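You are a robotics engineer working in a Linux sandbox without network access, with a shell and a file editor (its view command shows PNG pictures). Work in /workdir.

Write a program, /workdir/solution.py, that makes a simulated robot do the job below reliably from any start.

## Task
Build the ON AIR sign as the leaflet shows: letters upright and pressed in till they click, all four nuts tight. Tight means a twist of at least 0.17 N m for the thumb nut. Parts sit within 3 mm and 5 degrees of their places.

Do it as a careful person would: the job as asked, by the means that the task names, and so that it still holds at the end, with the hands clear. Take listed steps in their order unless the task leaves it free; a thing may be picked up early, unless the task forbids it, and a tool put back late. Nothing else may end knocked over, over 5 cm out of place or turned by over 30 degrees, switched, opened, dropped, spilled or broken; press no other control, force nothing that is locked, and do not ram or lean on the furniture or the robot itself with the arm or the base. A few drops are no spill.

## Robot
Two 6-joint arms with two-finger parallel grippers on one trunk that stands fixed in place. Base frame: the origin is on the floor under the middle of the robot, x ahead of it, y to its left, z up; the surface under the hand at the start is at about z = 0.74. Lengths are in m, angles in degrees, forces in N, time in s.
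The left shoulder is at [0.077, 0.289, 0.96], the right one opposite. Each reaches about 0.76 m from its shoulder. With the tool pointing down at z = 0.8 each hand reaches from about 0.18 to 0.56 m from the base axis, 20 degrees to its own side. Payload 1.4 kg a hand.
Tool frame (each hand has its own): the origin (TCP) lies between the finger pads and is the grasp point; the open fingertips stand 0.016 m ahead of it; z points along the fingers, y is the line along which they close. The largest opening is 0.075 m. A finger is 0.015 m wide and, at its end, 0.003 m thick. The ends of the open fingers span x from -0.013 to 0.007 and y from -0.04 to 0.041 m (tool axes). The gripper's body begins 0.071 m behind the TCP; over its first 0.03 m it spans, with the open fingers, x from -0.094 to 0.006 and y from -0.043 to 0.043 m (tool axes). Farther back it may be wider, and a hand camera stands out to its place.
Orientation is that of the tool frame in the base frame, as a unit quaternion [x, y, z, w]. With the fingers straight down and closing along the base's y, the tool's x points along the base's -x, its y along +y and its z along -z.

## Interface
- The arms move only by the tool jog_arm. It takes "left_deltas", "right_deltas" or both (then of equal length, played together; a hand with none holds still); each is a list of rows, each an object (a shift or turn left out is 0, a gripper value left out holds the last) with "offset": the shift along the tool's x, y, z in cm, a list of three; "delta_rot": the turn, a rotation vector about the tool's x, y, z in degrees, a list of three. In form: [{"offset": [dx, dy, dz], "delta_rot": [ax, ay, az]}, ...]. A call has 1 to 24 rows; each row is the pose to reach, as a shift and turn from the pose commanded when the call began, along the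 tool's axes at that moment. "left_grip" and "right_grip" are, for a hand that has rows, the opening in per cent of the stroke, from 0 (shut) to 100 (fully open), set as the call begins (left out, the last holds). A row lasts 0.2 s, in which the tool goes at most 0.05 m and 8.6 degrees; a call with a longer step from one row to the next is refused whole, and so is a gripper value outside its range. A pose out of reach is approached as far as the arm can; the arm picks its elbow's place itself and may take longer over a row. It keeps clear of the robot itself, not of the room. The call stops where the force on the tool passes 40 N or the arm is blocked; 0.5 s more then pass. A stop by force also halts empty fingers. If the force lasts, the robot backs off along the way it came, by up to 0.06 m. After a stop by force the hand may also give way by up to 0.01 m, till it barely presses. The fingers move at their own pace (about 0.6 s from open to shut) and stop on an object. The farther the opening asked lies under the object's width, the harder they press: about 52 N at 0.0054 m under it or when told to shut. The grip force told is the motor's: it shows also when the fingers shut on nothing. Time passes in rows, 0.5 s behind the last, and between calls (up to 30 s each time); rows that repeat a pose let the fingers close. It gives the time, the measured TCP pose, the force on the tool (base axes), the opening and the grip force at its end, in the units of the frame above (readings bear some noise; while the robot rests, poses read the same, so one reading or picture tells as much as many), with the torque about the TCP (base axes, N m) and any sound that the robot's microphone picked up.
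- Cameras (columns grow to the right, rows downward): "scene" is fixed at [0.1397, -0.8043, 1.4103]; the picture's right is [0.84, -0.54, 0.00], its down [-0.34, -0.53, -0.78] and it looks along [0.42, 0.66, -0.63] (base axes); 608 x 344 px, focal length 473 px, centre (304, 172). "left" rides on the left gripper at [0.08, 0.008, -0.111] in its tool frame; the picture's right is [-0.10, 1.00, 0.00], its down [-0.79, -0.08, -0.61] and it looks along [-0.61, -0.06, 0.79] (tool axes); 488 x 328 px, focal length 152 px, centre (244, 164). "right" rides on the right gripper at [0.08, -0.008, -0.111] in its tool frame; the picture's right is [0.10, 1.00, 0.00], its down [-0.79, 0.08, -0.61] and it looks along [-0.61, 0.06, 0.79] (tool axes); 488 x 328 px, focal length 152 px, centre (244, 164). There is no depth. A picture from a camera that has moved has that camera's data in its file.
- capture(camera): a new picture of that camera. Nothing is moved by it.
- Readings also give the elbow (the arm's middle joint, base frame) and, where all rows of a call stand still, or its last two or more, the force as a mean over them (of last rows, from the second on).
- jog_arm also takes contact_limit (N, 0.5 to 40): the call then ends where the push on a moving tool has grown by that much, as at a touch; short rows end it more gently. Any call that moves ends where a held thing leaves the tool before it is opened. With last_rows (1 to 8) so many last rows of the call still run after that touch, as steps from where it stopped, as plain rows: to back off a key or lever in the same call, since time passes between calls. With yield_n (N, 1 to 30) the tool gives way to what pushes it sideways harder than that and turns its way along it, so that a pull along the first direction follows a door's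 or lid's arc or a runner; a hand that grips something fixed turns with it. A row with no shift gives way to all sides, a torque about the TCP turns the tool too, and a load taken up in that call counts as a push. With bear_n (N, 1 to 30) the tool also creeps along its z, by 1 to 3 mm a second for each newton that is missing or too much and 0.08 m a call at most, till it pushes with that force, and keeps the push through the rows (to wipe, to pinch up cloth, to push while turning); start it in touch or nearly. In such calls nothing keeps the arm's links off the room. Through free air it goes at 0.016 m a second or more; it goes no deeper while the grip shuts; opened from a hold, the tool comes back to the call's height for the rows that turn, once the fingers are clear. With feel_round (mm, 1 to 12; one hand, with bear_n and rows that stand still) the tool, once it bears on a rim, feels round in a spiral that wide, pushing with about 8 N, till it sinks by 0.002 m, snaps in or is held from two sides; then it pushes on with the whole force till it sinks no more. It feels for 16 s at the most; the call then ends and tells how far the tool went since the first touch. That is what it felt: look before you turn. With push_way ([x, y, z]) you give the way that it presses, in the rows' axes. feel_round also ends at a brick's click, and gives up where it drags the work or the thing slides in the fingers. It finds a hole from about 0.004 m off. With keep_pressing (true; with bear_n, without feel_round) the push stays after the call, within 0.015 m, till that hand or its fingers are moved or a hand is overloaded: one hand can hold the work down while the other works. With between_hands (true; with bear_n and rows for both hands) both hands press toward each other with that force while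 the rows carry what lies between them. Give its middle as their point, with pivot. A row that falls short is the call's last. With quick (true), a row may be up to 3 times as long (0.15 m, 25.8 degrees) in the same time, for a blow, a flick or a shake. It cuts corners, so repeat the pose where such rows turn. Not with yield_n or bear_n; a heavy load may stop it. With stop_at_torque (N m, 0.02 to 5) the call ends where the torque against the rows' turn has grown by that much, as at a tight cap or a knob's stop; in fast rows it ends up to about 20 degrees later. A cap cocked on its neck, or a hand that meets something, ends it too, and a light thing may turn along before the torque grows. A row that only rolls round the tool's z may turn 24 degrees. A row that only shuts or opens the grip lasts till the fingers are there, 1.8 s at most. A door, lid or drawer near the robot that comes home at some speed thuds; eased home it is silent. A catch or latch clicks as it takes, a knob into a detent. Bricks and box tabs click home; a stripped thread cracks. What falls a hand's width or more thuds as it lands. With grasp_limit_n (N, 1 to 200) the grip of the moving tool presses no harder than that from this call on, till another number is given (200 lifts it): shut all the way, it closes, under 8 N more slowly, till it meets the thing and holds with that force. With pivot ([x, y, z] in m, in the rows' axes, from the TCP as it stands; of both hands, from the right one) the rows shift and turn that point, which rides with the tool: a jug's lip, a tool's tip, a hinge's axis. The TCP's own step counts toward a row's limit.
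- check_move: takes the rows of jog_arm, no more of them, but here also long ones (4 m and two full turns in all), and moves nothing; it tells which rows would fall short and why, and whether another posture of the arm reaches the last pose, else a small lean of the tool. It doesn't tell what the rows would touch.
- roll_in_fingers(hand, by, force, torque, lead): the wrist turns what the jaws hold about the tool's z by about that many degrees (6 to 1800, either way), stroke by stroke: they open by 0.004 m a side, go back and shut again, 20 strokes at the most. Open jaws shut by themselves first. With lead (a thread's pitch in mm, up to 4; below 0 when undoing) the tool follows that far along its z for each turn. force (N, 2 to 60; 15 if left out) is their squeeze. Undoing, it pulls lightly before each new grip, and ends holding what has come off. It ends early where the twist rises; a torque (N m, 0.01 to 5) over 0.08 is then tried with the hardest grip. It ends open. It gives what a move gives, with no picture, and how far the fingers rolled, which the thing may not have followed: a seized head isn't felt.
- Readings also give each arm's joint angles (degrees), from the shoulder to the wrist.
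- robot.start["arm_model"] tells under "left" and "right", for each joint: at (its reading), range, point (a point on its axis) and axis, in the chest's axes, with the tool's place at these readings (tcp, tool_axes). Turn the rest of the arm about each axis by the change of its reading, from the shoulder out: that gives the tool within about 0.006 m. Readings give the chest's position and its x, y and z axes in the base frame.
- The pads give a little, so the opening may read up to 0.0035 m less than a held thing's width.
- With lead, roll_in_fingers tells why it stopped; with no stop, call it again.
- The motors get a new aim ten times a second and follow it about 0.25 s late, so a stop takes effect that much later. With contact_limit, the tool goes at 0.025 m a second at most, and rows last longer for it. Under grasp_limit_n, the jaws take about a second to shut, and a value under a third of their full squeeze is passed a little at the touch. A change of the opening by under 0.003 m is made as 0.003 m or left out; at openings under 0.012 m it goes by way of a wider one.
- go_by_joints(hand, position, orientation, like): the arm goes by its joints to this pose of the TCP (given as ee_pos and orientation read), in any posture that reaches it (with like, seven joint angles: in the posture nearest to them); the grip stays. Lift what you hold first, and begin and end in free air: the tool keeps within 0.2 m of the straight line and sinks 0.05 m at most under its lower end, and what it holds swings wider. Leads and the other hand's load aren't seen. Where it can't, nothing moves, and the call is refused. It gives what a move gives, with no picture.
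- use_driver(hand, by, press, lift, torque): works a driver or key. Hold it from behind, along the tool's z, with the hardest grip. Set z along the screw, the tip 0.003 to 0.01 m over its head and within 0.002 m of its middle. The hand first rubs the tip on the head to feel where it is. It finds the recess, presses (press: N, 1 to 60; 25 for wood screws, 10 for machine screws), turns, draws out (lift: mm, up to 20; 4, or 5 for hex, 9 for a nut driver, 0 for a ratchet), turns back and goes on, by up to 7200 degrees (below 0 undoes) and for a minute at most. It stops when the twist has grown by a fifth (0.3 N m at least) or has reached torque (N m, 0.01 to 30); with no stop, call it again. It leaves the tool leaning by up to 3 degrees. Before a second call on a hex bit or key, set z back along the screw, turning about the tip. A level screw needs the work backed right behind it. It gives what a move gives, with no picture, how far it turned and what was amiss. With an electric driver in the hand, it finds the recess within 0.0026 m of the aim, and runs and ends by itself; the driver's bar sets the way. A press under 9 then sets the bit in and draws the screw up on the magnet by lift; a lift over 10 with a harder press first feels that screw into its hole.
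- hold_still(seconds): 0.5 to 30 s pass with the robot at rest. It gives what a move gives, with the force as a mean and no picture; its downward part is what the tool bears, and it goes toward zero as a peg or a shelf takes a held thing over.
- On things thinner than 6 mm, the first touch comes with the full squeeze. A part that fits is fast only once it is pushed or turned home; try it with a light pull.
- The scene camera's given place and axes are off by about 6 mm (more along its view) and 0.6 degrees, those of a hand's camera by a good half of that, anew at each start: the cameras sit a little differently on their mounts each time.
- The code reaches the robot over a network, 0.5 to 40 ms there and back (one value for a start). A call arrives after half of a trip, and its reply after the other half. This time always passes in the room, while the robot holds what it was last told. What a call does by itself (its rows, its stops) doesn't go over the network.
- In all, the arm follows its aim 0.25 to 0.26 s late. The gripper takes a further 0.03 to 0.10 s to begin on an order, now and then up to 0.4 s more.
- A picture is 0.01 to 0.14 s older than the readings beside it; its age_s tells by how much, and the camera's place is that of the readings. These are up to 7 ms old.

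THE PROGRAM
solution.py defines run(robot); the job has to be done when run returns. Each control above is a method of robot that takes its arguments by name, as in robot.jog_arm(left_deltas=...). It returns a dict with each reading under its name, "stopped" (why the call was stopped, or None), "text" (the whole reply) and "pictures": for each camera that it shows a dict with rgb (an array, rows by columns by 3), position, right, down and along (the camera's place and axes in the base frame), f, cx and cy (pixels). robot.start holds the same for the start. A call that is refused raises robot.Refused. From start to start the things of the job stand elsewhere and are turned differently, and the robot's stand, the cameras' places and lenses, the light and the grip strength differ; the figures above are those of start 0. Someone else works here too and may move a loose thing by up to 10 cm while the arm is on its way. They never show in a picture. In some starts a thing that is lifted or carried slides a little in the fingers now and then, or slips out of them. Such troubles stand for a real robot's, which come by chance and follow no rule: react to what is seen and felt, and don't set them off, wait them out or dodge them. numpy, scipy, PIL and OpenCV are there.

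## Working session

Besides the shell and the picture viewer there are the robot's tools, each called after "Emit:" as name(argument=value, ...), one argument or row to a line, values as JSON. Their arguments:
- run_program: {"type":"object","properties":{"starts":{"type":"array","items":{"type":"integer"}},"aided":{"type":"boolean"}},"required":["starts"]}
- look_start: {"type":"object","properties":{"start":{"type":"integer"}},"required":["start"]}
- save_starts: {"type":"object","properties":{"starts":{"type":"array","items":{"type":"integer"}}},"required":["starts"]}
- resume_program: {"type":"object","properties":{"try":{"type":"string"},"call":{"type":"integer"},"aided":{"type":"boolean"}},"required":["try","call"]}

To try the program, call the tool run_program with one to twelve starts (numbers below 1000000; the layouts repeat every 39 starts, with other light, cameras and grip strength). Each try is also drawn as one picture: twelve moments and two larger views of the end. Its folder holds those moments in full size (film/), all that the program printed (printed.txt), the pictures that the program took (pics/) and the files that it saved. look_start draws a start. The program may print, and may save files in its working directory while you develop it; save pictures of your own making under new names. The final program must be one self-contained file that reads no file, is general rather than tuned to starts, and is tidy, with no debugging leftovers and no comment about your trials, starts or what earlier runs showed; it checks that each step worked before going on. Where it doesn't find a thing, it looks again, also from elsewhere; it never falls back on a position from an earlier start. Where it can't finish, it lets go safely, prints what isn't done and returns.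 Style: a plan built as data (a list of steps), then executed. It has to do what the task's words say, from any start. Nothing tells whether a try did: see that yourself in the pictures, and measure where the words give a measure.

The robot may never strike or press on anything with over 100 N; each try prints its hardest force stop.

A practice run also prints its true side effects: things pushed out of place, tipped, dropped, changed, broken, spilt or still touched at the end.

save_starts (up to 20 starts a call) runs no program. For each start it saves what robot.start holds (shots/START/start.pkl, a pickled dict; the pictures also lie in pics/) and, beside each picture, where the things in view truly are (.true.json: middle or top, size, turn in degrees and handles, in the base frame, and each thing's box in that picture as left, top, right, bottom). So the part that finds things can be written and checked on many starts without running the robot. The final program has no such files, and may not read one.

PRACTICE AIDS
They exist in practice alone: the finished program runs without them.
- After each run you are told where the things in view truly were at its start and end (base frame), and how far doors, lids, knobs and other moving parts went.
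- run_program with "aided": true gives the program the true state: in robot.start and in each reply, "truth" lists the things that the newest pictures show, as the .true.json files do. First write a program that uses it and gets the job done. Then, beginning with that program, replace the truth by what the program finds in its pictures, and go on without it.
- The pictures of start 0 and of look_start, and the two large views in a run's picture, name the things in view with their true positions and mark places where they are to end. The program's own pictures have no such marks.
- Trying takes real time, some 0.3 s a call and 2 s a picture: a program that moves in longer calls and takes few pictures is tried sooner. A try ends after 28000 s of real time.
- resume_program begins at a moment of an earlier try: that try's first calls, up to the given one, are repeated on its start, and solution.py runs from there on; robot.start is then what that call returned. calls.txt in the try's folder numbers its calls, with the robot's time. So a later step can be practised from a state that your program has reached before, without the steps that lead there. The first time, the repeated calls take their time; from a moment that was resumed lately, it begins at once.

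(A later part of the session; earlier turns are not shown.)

```bash
cd /workdir; sed -n 95,175p src/b_vision.py; cat src/c_arm.py
```

```text
def outline(view, pose, corners, image, hidden, spacing, **options):
    """Marks round the silhouette of a convex thing that is brighter than what lies behind it."""
    order = cv2.convexHull(view.project(carry(pose, corners)).astype(np.float32), returnPoints=False).ravel()
    return Marks(*along(corners[np.append(order, order[0])], spacing), image, hidden, **options)


def letter_marks(view, letter, hidden, offset=(0, 0, 0)):
    """Marks along a letter's tubes, clear of where they meet."""
    lines = [along(line, 0.003) for line in STROKES[letter]]
    points, directions = (np.vstack(part) for part in zip(*lines))
    offsets = points[None] - points[:, None]
    across = norm(np.cross(offsets, directions[:, None]))
    alone = ~((norm(offsets) < 1.4 * TUBE_WIDTH) & (across > 0.5 * TUBE_WIDTH)).any(axis=1)
    return Marks(points[alone] + offset, directions[alone], view.colour(LETTER_COLOURS[letter]), hidden,
                 width=TUBE_WIDTH)


def measure(view, pose, marks, reach):
    """Looks across each mark for its line. Returns the marks' points that are in view, their normals
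    in the picture, where along the normal the line lies, and whether one was there."""
    points = carry(pose, marks.points)
    directions = marks.directions @ pose[:3, :3].T
    pixels = view.project(points)
    tangents = view.project(points + 1e-3 * directions) - pixels
    tangents /= norm(tangents)[:, None] + 1e-9
    normals = tangents[:, ::-1] * (-1, 1)
    sideways = np.cross(directions, pose[:3, 2]) * marks.width / 2
    half = np.abs(((view.project(points + sideways) - pixels) * normals).sum(axis=1))
    keep = np.ones(len(points), bool)
    for sign in (-1, 0, 1):
        keep &= view.sees(pixels + sign * normals * (half + 1)[:, None], marks.hidden)
    pixels, tangents, normals, half = pixels[keep], tangents[keep], normals[keep], half[keep]
    steps = np.arange(-2 * reach - 1, 2 * reach + 2) / 2

    def slope(offset):
        distances = (steps + offset[:, None])[..., None, None] * normals[:, None, None]
        strip = pixels[:, None, None] + distances + np.array([-0.7, 0, 0.7])[:, None] * tangents[:, None, None]
        return sum(weight * view.sample(marks.image, strip + gap * normals[:, None, None]).mean(axis=2)
                   for gap, weight in ((-1.3, -0.5), (-0.6, -0.5), (0.6, 0.5), (1.3, 0.5)))

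    if not keep.any():
        return marks.points[keep], normals, np.zeros(0), np.zeros(0, bool)
    half = np.maximum(half, 0.9) if marks.width else half
    response = (slope(-half) - slope(half)) / 2 if marks.width else slope(half)
    best = (response * np.exp(-0.5 * (steps / (1.2 * reach)) ** 2))[:, 1:-1].argmax(axis=1) + 1
    rows = np.arange(len(best))
    for _ in range(2):
        best = (best + np.argmax([response[rows, best + k] for k in (-1, 0, 1)], axis=0) - 1).clip(1, len(steps) - 2)
    before, peak, after = (response[rows, best + k] for k in (-1, 0, 1))
    offset = steps[best] + 0.25 * (after - before) / np.maximum(2 * peak - before - after, 1e-6)
    found = (peak > marks.contrast) & (peak >= before) & (peak >= after)
    return marks.points[keep], normals, (pixels * normals).sum(axis=1) + np.where(found, offset, 0), found


@dataclass
class Fit:
    """A fitted pose, what the picture tells of it (in its own axes), and per group of marks how many
    were in view and how many of those agree."""
    pose: np.ndarray
    information: np.ndarray
    seen: np.ndarray
    agreed: np.ndarray

    def share(self, groups=slice(None)):
        return self.agreed[groups].sum() / max(self.seen[groups].sum(), 1)


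def spread(shift_sigma, turn_sigma):
    """The covariance of a pose from standard deviations along and about its axes."""
    return np.diag(np.r_[np.broadcast_to(shift_sigma, 3), np.broadcast_to(turn_sigma, 3)] ** 2.0)


def fit_pose(view, marks_at, start, covariance, reaches=(4, 2, 1.5)):
    """Moves a thing from its expected pose until its marks lie on the lines in the picture."""
    pose, prior = start, inverse(covariance)
    probes = np.array([1e-5] * 3 + [1e-2] * 3)
    for reach in reaches:
        groups = marks_at(pose, reach)
        measured = [measure(view, pose, marks, reach) for marks in groups]


# ---------------------------------------------------------------------------------------------
# An arm: its true pose, and moves that allow for the friction in its joints
# ---------------------------------------------------------------------------------------------

# How an arm differs from its readings: the joints' offsets, their give per N m of the arm's own weight,
# the slack in the base joint, and the misplacement of the arm's foot and of the tool.
OFFSET, GIVE, SLACK, FOOT, TOOL = slice(0, 6), slice(6, 12), 12, slice(13, 19), slice(19, 25)
FAULT_MEAN = np.r_[np.zeros(6), 0, 0.08, 0.05, 0.8, 0.8, 0, 0.1, 0.01, 0, -0.004, 0, -1.0, 0, np.zeros(6)]
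FAULT_SIGMA = np.r_[1, 1, 1, 2.5, 1.5, 2.5, 1e-3, 0.06, 0.06, 0.6, 0.8, 1e-3, 0.06,
                    0.008, 0.008, 0.008, 0.7, 1.0, 0.1, 4e-4, 4e-4, 4e-4, 0.2, 0.2, 0.2]
LAG = np.array([0.11, 0.7, 0.45, 0.38, 0.18, 0.22])
STIFFNESS = np.radians([80.0, 80, 80, 10, 10, 10])
FREE_FORCE = 3.5
ROW_SHIFT, ROW_TURN, ROWS = 0.044, 7.5, 24
SMALL_PART = circle(0.015, 0.01, 4)


class Setback(Exception):
    """Something went wrong that a fresh try may mend."""


class Arm:
    def __init__(self, robot, name):
        self.robot, self.name, self.side = robot, name, SIDES[name]
        self.fault = FAULT_MEAN.copy()
        self.mount = camera_mount(self.side)
        self.lead = np.zeros(6)
        self.slack = 0.0
        self.load = None
        self.note(robot.start)

    def note(self, reply):
        """Takes in the readings of a reply."""
        reading = frame(Rotation.from_quat(reply[self.name + "_orientation"]).as_matrix(), reply[self.name + "_ee_pos"])
        self.joints = backward(self.side, reading)
        self.opening = reply[self.name + "_gripper_width"]
        self.force = np.array(reply.get(self.name + "_mean force", reply[self.name + "_wrist_force"]))
        self.reply = reply
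        return reply

    def true_pose(self, joints, fault=None, slack=None):
        """Where the tool is when the joints read so."""
        fault = self.fault if fault is None else fault
        bent = joints + fault[OFFSET] + fault[GIVE] * gravity_load(self.side, joints)
        bent[..., 0] -= fault[SLACK] * (self.slack if slack is None else slack)
        foot = shift(*foot_of(self.side))
        return foot @ small_motion(fault[FOOT]) @ inverse(foot) @ forward(self.side, bent)[0] @ small_motion(fault[TOOL])

    @property
    def tool(self):
        return self.true_pose(self.joints)

    def joints_for(self, tool, slack=0.0):
        """The readings at which the tool truly has a pose (or each of several)."""
        foot = shift(*foot_of(self.side))
        ideal = foot @ inverse(foot @ small_motion(self.fault[FOOT])) @ tool @ inverse(small_motion(self.fault[TOOL]))
        bent = backward(self.side, ideal)
        joints = bent - self.fault[OFFSET]
        for _ in range(2):
            joints = bent - self.fault[OFFSET] - self.fault[GIVE] * gravity_load(self.side, joints)
        joints[..., 0] += self.fault[SLACK] * slack
        return joints

    def jacobian(self):
        """The tool's shift and turn (base axes, radians) per radian of each joint."""
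        poses = forward(self.side, self.joints + np.vstack([np.zeros(6), 0.01 * np.eye(6)]))[0]
        turns = Rotation.from_matrix(poses[1:, :3, :3] @ poses[0, :3, :3].T).as_rotvec()
        return np.c_[place_of(poses[1:]) - place_of(poses[0]), turns].T / np.radians(0.01)

    def send(self, aims, opening=None, pace=1.0, rest=1, **options):
        """Moves the joints' aims through these values; tells whether they were all reached."""
        aim, rows = self.joints + self.lead, []
        for target in aims:
            start = rows[-1] if rows else aim
            probe = forward(self.side, np.linspace(start, target, 9))[0]
            steps = as_step(inverse(probe[:-1]) @ probe[1:])
            count = 8 * max(norm(steps[:, :3]).max() / ROW_SHIFT, norm(steps[:, 3:]).max() / ROW_TURN) / pace
            rows += list(np.linspace(start, target, int(count) + 2)[1:])
        rows += [rows[-1]] * rest
        if opening is not None:
            options[self.name + "_grip"] = float(np.clip(100 * opening / STROKE, 0, 100))
        for first in range(0, len(rows), ROWS):
            batch = np.array(rows[first:first + ROWS])
            steps = as_step(inverse(forward(self.side, aim)[0]) @ forward(self.side, batch)[0])
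            options[self.name + "_deltas"] = [{"offset": list(100 * s[:3]), "delta_rot": list(s[3:])} for s in steps]
            reply = self.note(self.robot.jog_arm(**options))
            if reply["stopped"] or "out of reach" in reply["text"]:
                self.lead = np.zeros(6)
                return False
            aim = batch[-1]
        self.lead = aim - self.joints
        return True

    def follow(self, path, **options):
        """Moves the joints through these readings, each aim leading by what its joint will lag."""
        last, lead, aims = self.joints, self.lead, []
        for joints in path:
            moves = np.abs(joints - last) > 0.012
            lead = np.where(moves, np.sign(joints - last) * LAG, lead)
            self.slack = np.clip(self.slack + (joints[0] - last[0]) / 0.1, -1, 1) if moves[0] else self.slack
            aims += [last + lead] * bool(not aims and moves.any()) + [np.where(moves, joints, last) + lead]
            last = np.where(moves, joints, last)
        done = self.send(aims, **options)
        if done and norm(self.force) < FREE_FORCE + (COVER_WEIGHT if self.load and self.load.kind == "cover" else 0):
            self.lead = lead.clip(-LAG, LAG)
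        return done

    def line(self, goal, start=None, spacing=0.012):
        """The readings along the straight way to a tool pose."""
        start = self.tool if start is None else start
        step = as_step(inverse(start) @ goal)
        return self.joints_for(between(start, goal, 1 + int(max(norm(step[:3]) / spacing, norm(step[3:]) / 6))), self.slack)

    def glide(self, goal, **options):
        path = self.line(goal)
        if joint_room(path).min() < 0:
            raise Setback("a place is out of reach")
        return self.follow(path, **options)

    def miss(self, goal, points=SMALL_PART):
        """How far these points on the tool lie from where a goal has them: sideways, and up or down."""
        errors = carry(self.tool, points) - carry(goal, points)
        return np.array([norm(errors[:, :2]).max(), abs(errors[:, 2].mean())])

    def alight(self, goal, tolerance, points=SMALL_PART):
        """Comes down on a pose from just above, where the joints' friction is best foreseen, until it is met."""
        for attempt in range(6):
            for height in (0.014, 0.005, 0):
                self.glide(shift(z=height) @ goal)
            if (self.miss(goal, points) < np.array(tolerance) * (1 + 0.2 * attempt)).all():
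                return
        raise Setback("the arm does not come to its place")

    def grip(self, opening, force=200):
        """Opens or shuts the fingers where they are."""
        self.send([self.joints + self.lead], opening, rest=0, grasp_limit_n=force)

    def give_under(self, force, point):
        """How far beyond the joints their aims must lie for the tool to push so at a point."""
        wrench = np.r_[force, np.cross(point - place_of(self.tool), force)]
        return self.jacobian().T @ wrench / STIFFNESS

    def picture(self):
        return self.aim_view(View(self.robot.capture(camera=self.name)["pictures"][self.name], self.tool @ self.mount,
                                  self.tool, self.opening, self.joints, self.slack))

    def aim_view(self, view):
        """Gives a view of this arm the pose that the calibration now tells."""
        view.tool = self.true_pose(view.joints, slack=view.slack)
        view.camera = view.tool @ self.mount
        return view

    def learn_mount(self, views):
        """Finds the camera's true place on the hand from the fingers in its pictures."""
        covariance = spread(0.003, 0.3)
        for view in views + views[:1]:
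            fit = fit_fingers(self.aim_view(view), covariance + spread(3e-4, 0.01))
            if fit.agreed.min() >= 8:
                self.mount = inverse(fit.pose) @ view.camera
                covariance = inverse(inverse(covariance) + fit.information)


class Calibration:
    """A Kalman filter over both arms' faults and the case's x, y and yaw, fed with views of the case."""
    JITTER = spread(3e-4, 0.07)

    def __init__(self, arms):
        self.arms = arms
        self.state = np.r_[np.tile(FAULT_MEAN, len(arms)), np.zeros(3)]
        self.covariance = np.diag(np.r_[np.tile(FAULT_SIGMA, len(arms)), 1, 1, 100] ** 2)
        self.probes = np.r_[np.tile(FAULT_SIGMA, len(arms)), 1e-3, 1e-3, 0.1] * 0.01

    @staticmethod
    def case_at(state):
        return shift(*state[-3:-1], TABLE) @ turn(Z, state[-1])

    @property
    def case(self):
        return self.case_at(self.state)

    def fault_of(self, arm, state):
        return state[:-3].reshape(len(self.arms), -1)[self.arms.index(arm)]

    def loosen_case(self, distance, degrees, pose=None):
        """Allows for the case having been moved, to about a pose if one is given."""
        self.covariance[-3:, -3:] += np.diag([distance, distance, degrees]) ** 2
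        if pose is not None:
            self.state[-3:] = *place_of(pose)[:2], yaw_of(pose)

    def predict(self, arm, view, state):
        """The case in the tool's frame, its slopes by the state, and its scatter from the arm's jitter."""
        def seen(at):
            return inverse(arm.true_pose(view.joints, self.fault_of(arm, at), view.slack)) @ self.case_at(at)

        case = seen(state)
        slopes = as_step(inverse(case) @ np.array([seen(state + probe) for probe in np.diag(self.probes)])).T / self.probes
        lever = as_step(inverse(case) @ np.array([small_motion(step) for step in 1e-4 * np.eye(6)]) @ case).T / 1e-4
        return case, slopes, lever @ self.JITTER @ lever.T

    def doubt(self, arm, view):
        """The covariance of the case's pose in a view."""
        _, slopes, jitter = self.predict(arm, view, self.state)
        return slopes @ self.covariance @ slopes.T + jitter

    def update(self, arm, view, fit):
        """Learns from the case as fitted in a view, and brings the view's pose up to date."""
        measured, state = inverse(view.tool) @ fit.pose, self.state
        for _ in range(3):
            case, slopes, jitter = self.predict(arm, view, state)
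            scatter = slopes @ self.covariance @ slopes.T + jitter + 2 * inverse(fit.information + 1e-3 * np.eye(6))
            gain = self.covariance @ slopes.T @ inverse(scatter)
            state = self.state + gain @ (as_step(inverse(case) @ measured) + slopes @ (state - self.state))
        self.state, self.covariance = state, self.covariance - gain @ scatter @ gain.T
        for each in self.arms:
            each.fault = self.fault_of(each, state)
        return arm.aim_view(view).tool @ measured
```

```bash
cd /workdir; cat src/d_bench.py src/e_route.py
```

```text
# ---------------------------------------------------------------------------------------------
# What is known of the table, kept up to date from the pictures
# ---------------------------------------------------------------------------------------------

def shape_of(kind):
    """The corners of a box round a part."""
    if kind in RINGS:
        ring = RINGS[kind]
        return box_corners((-ring.radius, -ring.radius, 0), (ring.radius, ring.radius, ring.height))
    return COVER if kind == "cover" else TILE * (1, 1, 1.35)


def radius_of(kind):
    return RINGS[kind].radius if kind in RINGS else norm(TILE[-1, :2])


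BACKDROP = box_corners((0, -1, 0), (0.3, 1, 0.5))


@dataclass(eq=False)
class Part:
    """A loose part on the table, the sharpness of the view that told its pose, and how often it was seen."""
    kind: str
    pose: np.ndarray
    sharpness: float
    sightings: int = 1


class Bench:
    def __init__(self, arms):
        self.calibration = Calibration(arms)
        self.case = None
        self.stand = None
        self.cover_in_stand = True
        self.loose = []
        self.fitted = []
        self.bare = None
        self.depth = 0.0

    @property
    def letters(self):
        return [kind for kind, _ in self.fitted if kind in POCKETS]

    def fixtures(self):
        """Case, studs, fitted parts and stand, each as a pose and the corners of a box."""
        stud = box_corners((-STUD_RADIUS, -STUD_RADIUS, 0), (STUD_RADIUS, STUD_RADIUS, STUD_TOP))
        things = [(self.case, CASE)] + [(self.case @ shift(*xy), stud) for xy in STUDS]
        things += [(self.case @ seat, shape_of(kind)) for kind, seat in self.fitted]
        return things + [(self.stand, STAND)] * (self.stand is not None)

    def obstacles(self, but=None):
        things = self.fixtures() + [(part.pose, shape_of(part.kind)) for part in self.loose if part is not but]
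        if self.cover_in_stand and self.stand is not None and but != "cover":
            things.append((self.stand @ COVER_IN_STAND, COVER + 0.004 * np.sign(COVER)))
        return things + [(shift(self.depth + 0.04, 0, TABLE) @ turn(Y, 30), BACKDROP)]

    def room_at(self, spots, but=None):
        """How far spots on the table (x and y) lie from the nearest thing."""
        things = [carry(pose, surface_points(corners, 0.01))[:, :2] for pose, corners in self.obstacles(but)[:-1]]
        return np.minimum(spatial.KDTree(np.vstack(things)).query(spots)[0], self.depth + 0.05 - spots[..., 0])

    def see_case(self, arm, view, hiding=()):
        """Fits the case where a view shows enough of it, and returns its pose as that view has it."""
        covered = any(kind == "cover" for kind, _ in self.fitted)
        others = list(hiding) + [carry(self.case @ seat, shape_of(kind)) for kind, seat in self.fitted if kind in RINGS]
        doubt = self.calibration.doubt(arm, view) * 4 + spread((0.002, 0.002, 3e-4), (0.05, 0.05, 0.5))
        reaches = (12, 8, 5, 3, 2, 1.5) if doubt[:3, :3].trace() > 0.008 ** 2 else (5, 3, 2, 1.5)
        fit = fit_case(view, self.calibration.case, doubt, self.letters, others, reaches)
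        if fit.seen.sum() < 24 or view.sharpness(place_of(fit.pose)) < 0.15:
            return None
        if min(fit.share(), fit.share(slice(1, None)) if fit.seen[1:].sum() >= 12 else 1) < (0.5 if covered else 0.65):
            fit = find_case(view, 0.1, self.letters) if fit.seen[1:].sum() > 24 else None
            if fit is None:
                return None
        if flat_gap(fit.pose, self.calibration.case) > 0.001 + 2 * np.sqrt(doubt[:2, :2].trace()):
            self.calibration.loosen_case(0.05, 20, fit.pose)
        pose = self.calibration.update(arm, view, fit)
        self.case = self.calibration.case
        return pose

    def see_parts(self, view, hiding=()):
        """Notes the loose parts in a view, and forgets those that it plainly does not show."""
        shapes = list(hiding) + [carry(*thing) for thing in self.fixtures()]
        clear = view.hiding(shapes)
        found = find_tiles(view, [letter for letter in POCKETS if letter not in self.letters], clear)
        tiles = found + [(part.kind, part.pose) for part in self.loose if part.kind in POCKETS and
                         part.kind not in dict(found)]
        clear_of_tiles = view.hiding(shapes + [carry(pose, TILE) for _, pose in tiles])
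        found += [ring for kind in RINGS for ring in find_rings(view, kind, clear_of_tiles)]
        unseen = list(self.loose)
        for kind, pose in found:
            sharpness = view.sharpness(place_of(pose))
            twins = [part for part in unseen if part.kind == kind and flat_gap(part.pose, pose) < 0.016]
            if not twins:
                self.loose.append(Part(kind, pose, sharpness))
                continue
            part = min(twins, key=lambda twin: flat_gap(twin.pose, pose))
            unseen.remove(part)
            part.sightings += 1
            if sharpness > 0.7 * part.sharpness or sharpness > 0.5:
                part.pose, part.sharpness = pose, sharpness
        veiled = shapes + [carry(self.stand @ COVER_IN_STAND, COVER)] * self.cover_in_stand if self.stand is not None else shapes
        clear = view.hiding(veiled)
        for part in unseen:
            plain = view.sees(view.project(carry(part.pose, shape_of(part.kind))), clear, 8).all()
            if plain and view.sharpness(place_of(part.pose)) > min(0.4, max(0.27, part.sharpness)):
                part.sightings = min(part.sightings - 1, 1) if view.sharpness(place_of(part.pose)) < 0.6 else 0
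        self.loose = [part for part in self.loose if part.sightings > 0]
        self.depth = max([self.depth] + [part.pose[0, 3] for part in self.loose])

    def see_stand(self, views):
        """Fits the cover in its stand, after a search if it is not where it was."""
        for search in (False, True):
            pose = find_stand(views) if search else self.stand
            if pose is None:
                continue
            covariance, agreed, seen = spread((0.012, 3e-4, 0.006), (0.2, 2, 0.1)), 0, 0
            for view in views:
                hiding = [carry(self.case, CASE), carry(pose, STAND)]
                fit = fit_cover(view, pose @ COVER_IN_STAND, covariance + spread(3e-4, 0.05), hiding, (5, 3, 2, 1.5))
                if fit.agreed.sum() >= 15 and fit.share() > 0.4:
                    stand = fit.pose @ inverse(COVER_IN_STAND)
                    pose = shift(*place_of(fit.pose)[:2], TABLE) @ turn(Z, yaw_of(stand))
                    covariance = inverse(inverse(covariance) + 0.1 * fit.information)
                    agreed += fit.agreed.sum()
            if agreed >= 25:
                self.stand, self.depth = pose, max(self.depth, carry(pose, COVER)[:, 0].max())
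                return True
        return False

    def see_table(self, views):
        """Maps where these views show bare table."""
        plans = [Plan(view, TABLE, 0.005) for view in views]
        bare = np.zeros(plans[0].seen.shape, bool)
        for plan in plans:
            rgb = plan.draw(plan.view.rgb)
            bare |= plan.seen & (rgb.min(axis=2) > 0.62) & (np.ptp(rgb, axis=2) < 0.1)
        room = ndimage.distance_transform_edt(np.pad(bare, 1))[1:-1, 1:-1] * plans[0].cell
        self.bare = plans[0].low + 4 * plans[0].cell * np.argwhere(room[::4, ::4] > 0.04)


# ---------------------------------------------------------------------------------------------
# Keeping the arms clear of things, and choosing how to hold a part
# ---------------------------------------------------------------------------------------------

def finger_balls():
    """Balls (x, y, z, radius) over a finger, with y counted outward from its gripping face."""
    balls = []
    for z, back, thickness in ((17, -4, 3), (9, -11, 3.6), (1, -18, 5), (-8, -26, 7.5), (-18, -35, 10),
                               (-30, -47, 15), (-42, -64, 20), (-55, -87, 22)):
        for x in np.linspace(back, 6, min(int((6 - back) / 9) + 2, 8)):
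            balls += [(x, y, z, 1.5 + 0.05 * (17 - z)) for y in (0, thickness)]
    return np.array(balls) / 1000


FINGER_BALLS = finger_balls()
HAND_BALLS = np.array([(x, y, z, 12) for x in (-88, -66, -44, -22, 0) for y in (-36, -12, 12, 36) for z in (-76, -94)] +
                      [(-44, 0, z, 36) for z in (-115, -140, -166)] +
                      [(10, 0, -125, 16), (35, 0, -122, 16), (58, 0, -120, 16), (85, 0, -117, 27)]) / 1000
FINGER_FACE = FINGER_BALLS[FINGER_BALLS[:, 1] == 0, :3]
FINGER_SKIM = 0.003
SLAB = (shift(), box_corners((-0.2, -0.45, 0.80), (0.165, 0.45, 0.86)))


def arm_balls(arm, joints, opening):
    """Balls over the fingers, the hand and the links at each of several postures, as centres and radii."""
    tool = arm.true_pose(joints)
    ideal, links = forward(arm.side, joints)
    shoulder, elbow, pitch, yaw = np.moveaxis(carry(tool @ inverse(ideal), links), 1, 0)
    motor = np.cross(pitch - yaw, turn(Z, -arm.side * joints[:, 0])[:, :3, 1])
    hand = np.vstack([np.c_[on_finger(FINGER_BALLS[:, :3], sign, opening), FINGER_BALLS[:, 3]] for sign in (-1, 1)] + [HAND_BALLS])
    limbs = [yaw - 0.55 * motor] + [pitch + share * (elbow - pitch) for share in (0, 0.2, 0.4, 0.6, 0.8, 1)]
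    centres = np.concatenate([carry(tool, hand[:, :3]), np.stack(limbs, axis=1)], axis=1)
    return centres, np.r_[hand[:, 3], np.full(len(limbs), 0.04)], np.linspace(shoulder, elbow, 6, axis=1)


def clearance(arm, joints, opening, obstacles, other, load=None):
    """The least gap at each posture between the arm (with the points of its load, in the tool frame) and
    the table, the obstacles and the rest of the robot. Gaps over 0.02 m are not told apart."""
    centres, radii, upper_arm = arm_balls(arm, joints, opening)
    hand, bulky = radii < 0.04, radii > 0.015
    neighbour, sizes, _ = arm_balls(other, other.joints[None], other.opening)
    neighbour, sizes = neighbour[0, sizes > 0.01], sizes[sizes > 0.01]
    gaps = np.minimum((norm(centres[:, bulky, None] - neighbour) - radii[bulky, None] - sizes).min(axis=(1, 2)) - 0.01,
                      (norm(centres[:, bulky & hand, None] - upper_arm[:, None]).min(axis=2) - radii[bulky & hand]).min(axis=1) - 0.05)
    centres[:, radii < 0.01, 2] += FINGER_SKIM
    if load is not None:
        centres, radii = np.concatenate([centres, carry(arm.true_pose(joints), load)], axis=1), np.r_[radii, np.zeros(len(load))]
    lowest = centres[..., 2] - radii
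    gaps = np.minimum(gaps, lowest.min(axis=1) - TABLE).clip(max=0.02)
    for pose, corners in obstacles + [SLAB]:
        low, high = carry(pose, corners).min(axis=0) - 0.02, carry(pose, corners).max(axis=0) + 0.02
        rows, columns = np.nonzero((lowest < high[2]) & (centres[..., 0] + radii > low[0]) & (centres[..., 0] - radii < high[0]))
        local = carry(inverse(pose), centres[rows, columns])
        outside = np.maximum(corners[0] - local, local - corners[-1])
        np.minimum.at(gaps, rows, norm(outside.clip(0)) + outside.max(axis=1).clip(max=0) - radii[columns])
    return gaps


def surface_points(corners, spacing=0.012):
    """Points over a box."""
    axes = [np.linspace(a, b, int((b - a) / spacing) + 2) for a, b in zip(corners[0], corners[-1])]
    return np.array(list(itertools.product(*axes)))


def way_up(arm, joints, level):
    """The postures from one straight up to a level, drawn in toward the arm's foot as far as its reach demands."""
    tool = arm.true_pose(joints)
    inward = (foot_of(arm.side) - place_of(tool))[:2]
    if tool[2, 3] < level:
        for pull in np.arange(0, 0.2, 0.01):
            path = arm.line(shift(*(pull * inward / norm(inward)), level - tool[2, 3]) @ tool, tool)
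            if (strain(path[-1]) < np.inf) and joint_room(path).min() > 0:
                return np.vstack([joints, path])
    return joints[None]


def route(arm, goal, gaps_at):
    """The lowest clear way to a posture: up, across and down. None if there is none."""
    best, best_margin = None, -0.008
    for level in TABLE + np.array([0.045, 0.065, 0.085, 0.11, 0.135, 0.16, 0.19, 0.22]):
        up, down = way_up(arm, arm.joints, level), way_up(arm, goal, level)[::-1]
        across = np.linspace(up[-1], down[0], 2 + int(np.abs(down[0] - up[-1]).max() / 1.5))
        path = np.vstack([up, across, down])
        places = place_of(forward(arm.side, path)[0])
        gaps, gone = gaps_at(path), np.r_[0, np.cumsum(norm(np.diff(places, axis=0)))]
        wanted = np.minimum(gaps[0] + 0.2 * (gone - 0.04).clip(0), gaps[-1] + 0.2 * (gone[-1] - gone - 0.04).clip(0))
        margin = (gaps - (wanted - 0.002).clip(max=0.016)).min()
        if margin > best_margin + 0.001:
            best, best_margin = np.vstack([up[2::2], up[-1], down[0], down[::-2][::-1]]), margin
        if margin >= 0:
            break
    return best


@dataclass(frozen=True, eq=False)
class Hold:
    """A way to hold a part: the tool's pose in the part's frame, the part's width between the fingers,
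    the tool's pitch, and the height of the fingertips above the part's foot."""
    pose: np.ndarray
    width: float
    pitch: float
    lift: float


def holds_of(kind):
    lift = {"sleeve": 0.006, "nut": 0.0035}.get(kind, 0.0075)
    sides = [(0, 2 * RINGS[kind].radius)] if kind in RINGS else [(0, 0.052), (180, 0.052), (90, 0.042), (270, 0.042)]
    holds = []
    for (yaw, width), pitch in itertools.product(sides, (0, -5, 5, -10, 10, -17, 17, -25, 25, -33, 33, -40, 40, -47, 47)):
        pose = turn(Z, yaw) @ turn(Y, -pitch) @ DOWN @ shift(z=-0.011)
        holds.append(Hold(shift(z=lift - carry(pose, FINGER_FACE)[:, 2].min()) @ pose, width, pitch, lift))
    return holds


def presses():
    """Tool poses that put the lowest point of the shut fingertips at the origin."""
    heading, tilt, roll = np.array(list(itertools.product(range(-90, 91, 10), range(0, 66, 7), range(-135, 136, 15)))).T
    poses = (turn(Z, heading) @ turn(Y, -tilt) @ turn(Z, roll) @ DOWN)[(tilt > 0) | (heading == 0)]
    tips = carry(poses, FINGER_FACE[:5])
    weights = special.softmax(-tips[..., 2:] / 0.001, axis=1)
    poses[:, :3, 3] = -(tips * weights).sum(axis=1)
    return poses


PRESSES = presses()


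def twins_of(kind):
    """The turns that leave a part looking the same."""
    return turn(Z, np.arange(0, 360, 15 if kind in RINGS else 180 if kind in SAME_UPSIDE_DOWN else 360))


def strain(joints):
    """How awkward postures are; infinite where they cannot be taken."""
    room = joint_room(joints)
    cost = np.clip(10 - room, 0, 10) * 0.3 + np.clip(45 - joints[..., 2], 0, 30) * 0.1 + np.abs(joints[..., 5]) / 200
    return np.where(room > 2, cost, np.inf)
```

```bash
cd /workdir; cat src/f_hands.py
```

```text
# ---------------------------------------------------------------------------------------------
# Looking round, travelling, picking up and putting down
# ---------------------------------------------------------------------------------------------

# Where the left tool goes to look round, as x, y, z, yaw and outward tilt. The first is its place of rest.
LOOKOUTS = [(0.28, 0.42, 0.93, 0, 0), (0.46, 0.44, 0.92, 30, 10), (0.58, 0.32, 0.92, -10, 30),
            (0.52, 0.10, 0.93, -20, 20), (0.40, 0.10, 0.92, -90, 0), (0.36, 0.08, 0.93, 0, 5)]
PICK_ROOM, RELEASE_ROOM = 0.018, 0.005
HOVER = 0.04
GRIP_FORCE, TOUCH_FORCE, DRAG_FORCE = 35, 2.2, 4.5
GIVE_PER_NEWTON = 0.00011
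NUDGES = (0, 0, 0, 0.001, -0.001, 0.001, -0.001, 0.002, -0.002, 0.003, -0.003)


def lookout_pose(arm, x, y, z, yaw, tilt):
    return shift(x, arm.side * y, z) @ turn(Z, arm.side * yaw) @ turn(Y, -tilt) @ DOWN


def lookout(arm, *place):
    return arm.joints_for(lookout_pose(arm, *place))


@dataclass(eq=False)
class Load:
    """A part in the fingers, and its pose in the tool frame."""
    kind: str
    pose: np.ndarray
    width: float


class Hands:
    def __init__(self, robot):
        self.robot = robot
        self.arms = [Arm(robot, name) for name in SIDES]
        self.bench = Bench(self.arms)

    def other(self, arm):
        return self.arms[1 - self.arms.index(arm)]

    def survey(self):
        """Looks round with both hands, calibrates the arms on the case and finds everything."""
        bench, views = self.bench, {}
        for arm in self.arms:
            arm.follow([lookout(arm, *LOOKOUTS[0])], opening=STROKE)
        for arm in self.arms:
            views[arm] = []
            for place in LOOKOUTS:
                arm.follow([lookout(arm, *place)])
                views[arm].append(arm.picture())
            arm.learn_mount(views[arm])
            fits = [(find_case(arm.aim_view(view), 1), view) for view in views[arm][3:]]
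            fit, first = max((pair for pair in fits if pair[0]), key=lambda pair: pair[0].agreed.sum())
            if bench.case is None:
                bench.calibration.loosen_case(0, 0, fit.pose)
            bench.calibration.update(arm, first, fit)
            bench.case = bench.calibration.case
            for view in views[arm][::-1]:
                if view is not first:
                    bench.see_case(arm, arm.aim_view(view))
            case = bench.case @ turn(Z, 180 * (bench.case[1, 0] * arm.side < 0))
            for reach, yaw, tilt in ((0.04, -60, 10), (0.12, 50, 10), (0.08, 0, 5)):
                x, y, _ = carry(case, (reach, 0, 0))
                for back in np.arange(0, 0.2, 0.02):
                    joints = lookout(arm, x + 0.02 - back, y * arm.side, 0.885, yaw, tilt + 100 * back)
                    if strain(joints) < 3:
                        arm.follow([joints])
                        views[arm].append(arm.picture())
                        bench.see_case(arm, views[arm][-1])
                        break
            arm.follow([lookout(arm, *LOOKOUTS[0])])
        views = [arm.aim_view(view) for arm in self.arms for view in views[arm]]
        bench.see_stand(views)
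        bench.see_table(views)
        for view in views:
            bench.see_parts(view)

    def gaps(self, arm, joints, opening, but=None, load=None):
        points = None if load is None else carry(load.pose, surface_points(shape_of(load.kind)))
        other = self.other(arm)
        held = [(other.tool @ other.load.pose, shape_of(other.load.kind))] if other.load else []
        return clearance(arm, joints, opening, self.bench.obstacles(but) + held, other, points)

    def travel(self, arm, goal, opening=None, but=None):
        """Takes an arm to a posture by a clear way. The other one goes to rest first, unless it holds something."""
        if not self.other(arm).load:
            self.rest(self.other(arm))
        self.go(arm, goal, but)
        if opening is not None and abs(opening - arm.opening) > 0.002:
            arm.grip(opening)

    def go(self, arm, goal, but=None):
        path = route(arm, goal, lambda joints: self.gaps(arm, joints, arm.opening, but, arm.load))
        if path is None:
            raise Setback("no clear way")
        if not arm.follow(path):
            raise Setback("the arm was stopped on its way")

    def rest(self, arm):
        goal = lookout(arm, *LOOKOUTS[0])
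        if np.abs(arm.joints - goal).max() > 5:
            self.go(arm, goal)

    def viewpoint(self, arm, points):
        """The posture from which an arm's camera shows most of some points, and how well (0 if not at all)."""
        x, y = points[:, :2].mean(axis=0)
        places = itertools.product(x + np.array([-0.12, -0.06, 0, 0.06]), y * arm.side + np.array([-0.05, 0.03, 0.11, 0.19, 0.27]),
                                   (0.86, 0.9, 0.94), range(-90, 91, 30), (0, 15, 30))
        joints = arm.joints_for(np.array([lookout_pose(arm, *place) for place in places]))
        joints = joints[strain(joints) < 2]
        if not len(joints):
            return None, 0.0
        cameras = arm.true_pose(joints) @ arm.mount
        local = carry(inverse(cameras), points)
        across, down = np.moveaxis(local[..., :2] / np.maximum(local[..., 2:], 1e-3), -1, 0)
        shown = (np.abs(across) < 1.4) & (down > -0.95) & (down < np.where(np.abs(across) > 0.75, 0.35, -0.2))
        quality = shown * np.minimum((place_of(cameras)[:, None] - points)[..., 2] / norm(local) ** 2, 6) / 6
        balls, radii, _ = arm_balls(self.other(arm), self.other(arm).joints[None], self.other(arm).opening)
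        best = None, 0.0
        for index in np.argsort(-quality.mean(axis=1)):
            if quality[index].mean() <= best[1]:
                break
            rays = points - place_of(cameras[index])
            offsets = balls[0, radii > 0.004] - place_of(cameras[index])
            shares = np.clip(offsets @ rays.T / norm(rays) ** 2, 0, 1)
            free = (norm(offsets[:, None] - shares[..., None] * rays) > radii[radii > 0.004, None] + 0.005).all(axis=0)
            if (quality[index] * free).mean() > best[1] and self.gaps(arm, joints[index, None], arm.opening)[0] > 0.018:
                best = joints[index], (quality[index] * free).mean()
        return best

    def grasp_costs(self, arm, pose, kind, holds, room, but=None):
        """For each hold, the cost of taking it on a part at a pose, and the part's best twin pose for it."""
        twins = pose @ twins_of(kind)
        tools = twins[None] @ np.array([hold.pose for hold in holds])[:, None]
        joints = arm.joints_for(tools)
        costs = strain(joints) + 0.5 * np.minimum(strain(arm.joints_for(shift(z=0.03) @ tools)), 6)
        for width in {hold.width for hold in holds}:
            chosen = np.isfinite(costs) & np.array([hold.width == width for hold in holds])[:, None]
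            if chosen.any():
                gaps = self.gaps(arm, joints[chosen], width + room, but)
                costs[chosen] += np.where(gaps > 0.001, 2000 * (0.005 - gaps).clip(0), np.inf)
        return costs.min(axis=1), twins[costs.argmin(axis=1)]

    def hover(self, arm, tool, height=HOVER):
        return way_up(arm, arm.joints_for(tool), tool[2, 3] + height)[-1]

    def look(self, arm):
        """Takes a picture, measures the held part and the case in it, and returns it with the case's pose."""
        view = arm.picture()
        if arm.load:
            self.gauge(arm, view)
        case = self.bench.see_case(arm, view, self.hiding(arm, view))
        return view, self.bench.case if case is None else case

    @staticmethod
    def hiding(arm, view):
        return [carry(view.tool @ arm.load.pose, shape_of(arm.load.kind))] if arm.load else []

    def gauge(self, arm, view):
        """Measures where the held part sits in the fingers."""
        load = arm.load
        if not load.width - 0.006 < arm.opening < load.width + 0.003:
            raise Setback(f"the {load.kind} is not in the fingers")
        start, closing = view.tool @ load.pose, np.abs(load.pose[1, :3]) > 0.7
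        sigma = np.where(closing, 0.0005, (0.002, 0.002, 0.0002))
        if load.kind in RINGS:
            fit = fit_ring(view, load.kind, start, sigma, view.gripper, -0.001)
        else:
            fit = fit_tile(view, load.kind, start, spread(sigma, np.where(closing, 1, 0.5)), body=False)
        if fit is not None:
            load.pose = inverse(view.tool) @ fit.pose
        return fit

    def touch_down(self, arm, tool):
        """Goes down to a tool pose, and on until something bears the tool."""
        for depth in (0.004, 0.008, 0.012):
            arm.glide(shift(z=-depth) @ tool, rest=2)
            if arm.force[2] > TOUCH_FORCE:
                return
        raise Setback("nothing was felt where the table should be")

    def find(self, arm, part, tool_for, opening):
        """Hovers over a part until a picture shows it where it was thought to be; returns that picture."""
        for _ in range(4):
            self.travel(arm, self.hover(arm, tool_for()), opening)
            before, sightings = part.pose, part.sightings
            view = self.look(arm)[0]
            self.bench.see_parts(view)
            if part.sightings <= sightings:
                break
            if flat_gap(before, part.pose) < 0.008:
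                return view
        raise Setback(f"the {part.kind} is not where it was")

    def pick(self, arm, part, hold):
        """Takes a loose part up from the table."""
        def twin_for():
            cost, twin = self.grasp_costs(arm, part.pose, part.kind, [hold], PICK_ROOM, part)
            if not np.isfinite(cost[0]):
                raise Setback(f"the {part.kind} cannot be taken so")
            return twin[0]

        view = self.find(arm, part, lambda: twin_for() @ hold.pose, hold.width + PICK_ROOM)
        twins = part.pose @ twins_of(part.kind)
        if part.kind in RINGS:
            twins = shift(*place_of(part.pose)) @ turn(Z, [yaw_of(arm.tool @ inverse(hold.pose))])
        pose = twins[np.argmax(twins[:, :2, 0] @ (arm.tool @ inverse(hold.pose))[:2, 0])]
        tool = pose @ hold.pose
        arm.follow(way_up(arm, arm.joints_for(tool), tool[2, 3] + HOVER)[::-1])
        self.touch_down(arm, shift(z=-hold.lift) @ tool)
        rise = carry(arm.tool, FINGER_FACE)[:, 2].min() + GIVE_PER_NEWTON * arm.force[2] - TABLE
        if rise > 0.008:
            raise Setback(f"a finger came down on something beside the {part.kind}")
        top = carry(pose, (0, 0, shape_of(part.kind)[-1, 2]))
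        sight = top - place_of(view.camera)
        pose = shift(*(sight * rise / sight[2])) @ pose
        tool = pose @ hold.pose
        arm.alight(tool, (0.003, 0.0015))
        arm.grip(0, GRIP_FORCE)
        self.bench.loose.remove(part)
        arm.load = Load(part.kind, frame(inverse(hold.pose)[:3, :3], place_of(inverse(arm.tool) @ pose) * (1, 0, 1)), hold.width)
        self.look(arm)

    def release(self, arm, room=RELEASE_ROOM):
        """Opens the fingers and lifts them clear."""
        arm.grip(arm.load.width + room)
        arm.load = None
        arm.follow(way_up(arm, arm.joints, arm.tool[2, 3] + 0.03))

    def put_down(self, arm, pose):
        """Sets the held part on the table."""
        self.travel(arm, self.hover(arm, pose @ inverse(arm.load.pose), 0.02))
        self.look(arm)
        tool = pose @ inverse(arm.load.pose)
        arm.glide(shift(z=0.004) @ tool)
        self.touch_down(arm, tool)
        lying = arm.tool @ arm.load.pose
        arm.glide(arm.tool)
        part = Part(arm.load.kind, shift(*place_of(lying)[:2], TABLE) @ turn(Z, yaw_of(lying)), 0.0)
        self.bench.loose.append(part)
        self.release(arm, PICK_ROOM)
        return part

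    def lower(self, arm, seat, lip):
        """Pecks with the held part until it has gone past the lip above its seat. Returns the seat's pose."""
        self.travel(arm, self.hover(arm, self.bench.case @ shift(z=lip) @ seat @ inverse(arm.load.pose), 0.018))
        misses = 0
        for _ in range(24):
            place = self.look(arm)[1] @ seat
            goal = shift(z=lip) @ place @ inverse(arm.load.pose)
            goal = shift(*goal[:2, 0] * NUDGES[misses]) @ goal
            for height in (0.011, 0.004):
                arm.glide(shift(z=height) @ goal)
            errors = carry(arm.tool @ arm.load.pose, SMALL_PART) - carry(goal @ arm.load.pose, SMALL_PART)
            if norm(errors[:, :2]).max() < 0.0016:
                arm.glide(shift(z=-0.006) @ goal, rest=2)
                above = (arm.tool - goal)[2, 3] + GIVE_PER_NEWTON * arm.force[2]
                if above < -0.002:
                    return place
                misses += 1
                if misses == len(NUDGES):
                    break
            arm.follow(way_up(arm, arm.joints_for(goal), goal[2, 3] + 0.018)[-1:])
        raise Setback(f"the {arm.load.kind} does not go onto its place")

    def direct_ways(self, part, place, holds):
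        """The cheapest way for each arm to take a part to a place, as (cost, arm, hold, the place's twin)."""
        ways = []
        for arm in self.arms:
            costs, twins = self.grasp_costs(arm, place, part.kind, holds, RELEASE_ROOM, part)
            costs = costs + [abs(hold.pitch) / 10 for hold in holds]
            useful = np.flatnonzero(np.isfinite(costs))
            if len(useful):
                costs = costs[useful] + self.grasp_costs(arm, part.pose, part.kind, [holds[i] for i in useful], PICK_ROOM, part)[0]
                best = useful[costs.argmin()]
                ways.append((costs.min(), arm, holds[best], twins[best]))
        return min(ways, key=lambda way: way[0], default=(np.inf, None, None, None))

    def relay_way(self, part, place, holds):
        """The cheapest way to take a part to a free spot from which an arm can take it on to a place."""
        spots = self.bench.bare[self.bench.room_at(self.bench.bare, part) > 0.045]
        giver, taker = (min(self.arms, key=lambda arm: norm((place_of(pose) - foot_of(arm.side))[:2])) for pose in (part.pose, place))
        reaches = np.array([norm(spots - foot_of(arm.side)[:2]) for arm in (giver, taker)])
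        effort = (30 * (reaches - 0.43).clip(0) + 30 * (0.25 - reaches).clip(0)).sum(axis=0) + norm(spots - part.pose[:2, 3]) + norm(spots - place[:2, 3])
        ways = []
        for _ in range(6):
            spot = spots[effort.argmin()]
            effort = effort + 100 * (norm(spots - spot) < 0.05)
            for yaw in (0,) if part.kind in RINGS else range(0, 360, 45):
                pose = shift(*spot, TABLE) @ turn(Z, yaw)
                cost, *way = self.direct_ways(part, pose, holds_of(part.kind))
                if np.isfinite(cost):
                    before, part.pose = part.pose, pose
                    ways.append((cost + min(self.direct_ways(part, place, holds)[0], 50), *way))
                    part.pose = before
            if any(way[0] < 8 for way in ways):
                break
        return min(ways, key=lambda way: way[0], default=(np.inf, None, None, None))

    def drag_way(self, part):
        """How to drag a part under the fingertips toward a spot where it can be pinched: the arm, the tool's
        pose from the pressed point, and the part's shift. None if there is no way."""
        top = carry(part.pose, (0, 0, shape_of(part.kind)[-1, 2] - 0.002 * (part.kind in POCKETS)))
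        shifts = circle(1, 0, 16)[:, None] * np.arange(0, 0.23, 0.015)[:, None]
        room = self.bench.room_at((top + shifts)[..., :2], part) - radius_of(part.kind)
        free = np.logical_and.accumulate(room >= min(room[0, 0], 0.006), axis=1)
        ways = {}
        for arm in self.arms:
            costs = self.press_costs(arm, shift(*top) @ PRESSES, part) + np.degrees(np.arccos(-PRESSES[:, 2, 2])) / 30
            usable = np.argsort(costs)[:min(np.isfinite(costs).sum(), 120)]
            for index in usable[::len(usable) // 15 + 1]:
                along_way = np.full(free.shape, np.inf)
                along_way[free] = self.press_costs(arm, np.array([shift(*(top + by)) for by in shifts[free]]) @ PRESSES[index], part)
                along_way = np.maximum.accumulate(along_way, axis=1) + costs[index] + 30 * norm(shifts)
                for spot in map(tuple, np.argwhere(np.isfinite(along_way) & (norm(shifts) > 0.02))):
                    if along_way[spot] < ways.get(spot, (np.inf,))[0]:
                        ways[spot] = along_way[spot], arm, PRESSES[index], shifts[spot]
        ways = [way[1:] for way in sorted(ways.values(), key=lambda way: way[0])]
        for arm, press, by in ways:
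            if self.grasp_costs(arm, shift(*by) @ part.pose, part.kind, holds_of(part.kind), PICK_ROOM + 0.012, part)[0].min() < 3:
                return arm, press, by
        return min(ways, key=lambda way: norm(top + way[2] - foot_of(way[0].side)), default=None)

    def press_costs(self, arm, tools, part):
        joints = arm.joints_for(tools)
        costs = strain(joints)
        reached = np.isfinite(costs)
        if reached.any():
            gaps = self.gaps(arm, joints[reached], 0, part)
            costs[reached] += np.where(gaps > 0.003, 400 * (0.012 - gaps).clip(0), np.inf)
        return costs

    def drag(self, part, arm, press, by):
        """Presses the shut fingertips on a part and draws it along the table."""
        point = shift(z=shape_of(part.kind)[-1, 2]) @ shift(*(-0.005 * by / norm(by) * (part.kind in RINGS))) @ press
        self.find(arm, part, lambda: shift(*place_of(part.pose)) @ point, 0.0)
        tool = shift(*place_of(part.pose)) @ point
        arm.alight(shift(z=0.005) @ tool, (0.0015 if part.kind in RINGS else 0.004, 0.003))
        self.touch_down(arm, tool)
        depth = arm.tool[2, 3] - tool[2, 3] + GIVE_PER_NEWTON * arm.force[2] - 0.003
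        for share in np.linspace(0, 1, int(norm(by) / 0.02) + 2)[1:]:
            arm.glide(shift(*(share * by[:2]), depth) @ tool, rest=2)
            depth += np.clip((arm.force[2] - DRAG_FORCE) / 2500, -0.002, 0.002)
        part.pose, part.sharpness = shift(*by) @ part.pose, 0.0
        arm.follow(way_up(arm, arm.joints, arm.tool[2, 3] + HOVER))
        self.bench.see_parts(self.look(arm)[0])

    def fetch(self, kind, seat, holds):
        """Picks a part of a kind up so that it can go onto a seat. Returns the arm and the seat's twin for it."""
        for _ in range(6):
            place = self.bench.case @ seat
            parts = sorted((part for part in self.bench.loose if part.kind == kind), key=lambda part: flat_gap(part.pose, place))
            if not parts:
                raise Setback(f"no {kind} is to be seen")
            (cost, arm, hold, twin), part = min(((self.direct_ways(part, place, holds), part) for part in parts), key=lambda pair: pair[0][0])
            for other in parts if cost > 9 else ():
                relay_cost, *relay = self.relay_way(other, place, holds)
                if relay_cost + 4 < cost:
                    self.pick(relay[0], other, relay[1])
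                    self.put_down(relay[0], relay[2])
                    break
            else:
                if not np.isfinite(cost):
                    way = self.drag_way(part)
                    if way is None:
                        raise Setback(f"no {kind} can be reached")
                    self.drag(part, *way)
                    continue
                twin = inverse(self.bench.case) @ twin
                self.pick(arm, part, hold)
                return arm, twin
        raise Setback(f"the {kind} cannot be brought to its place")
```

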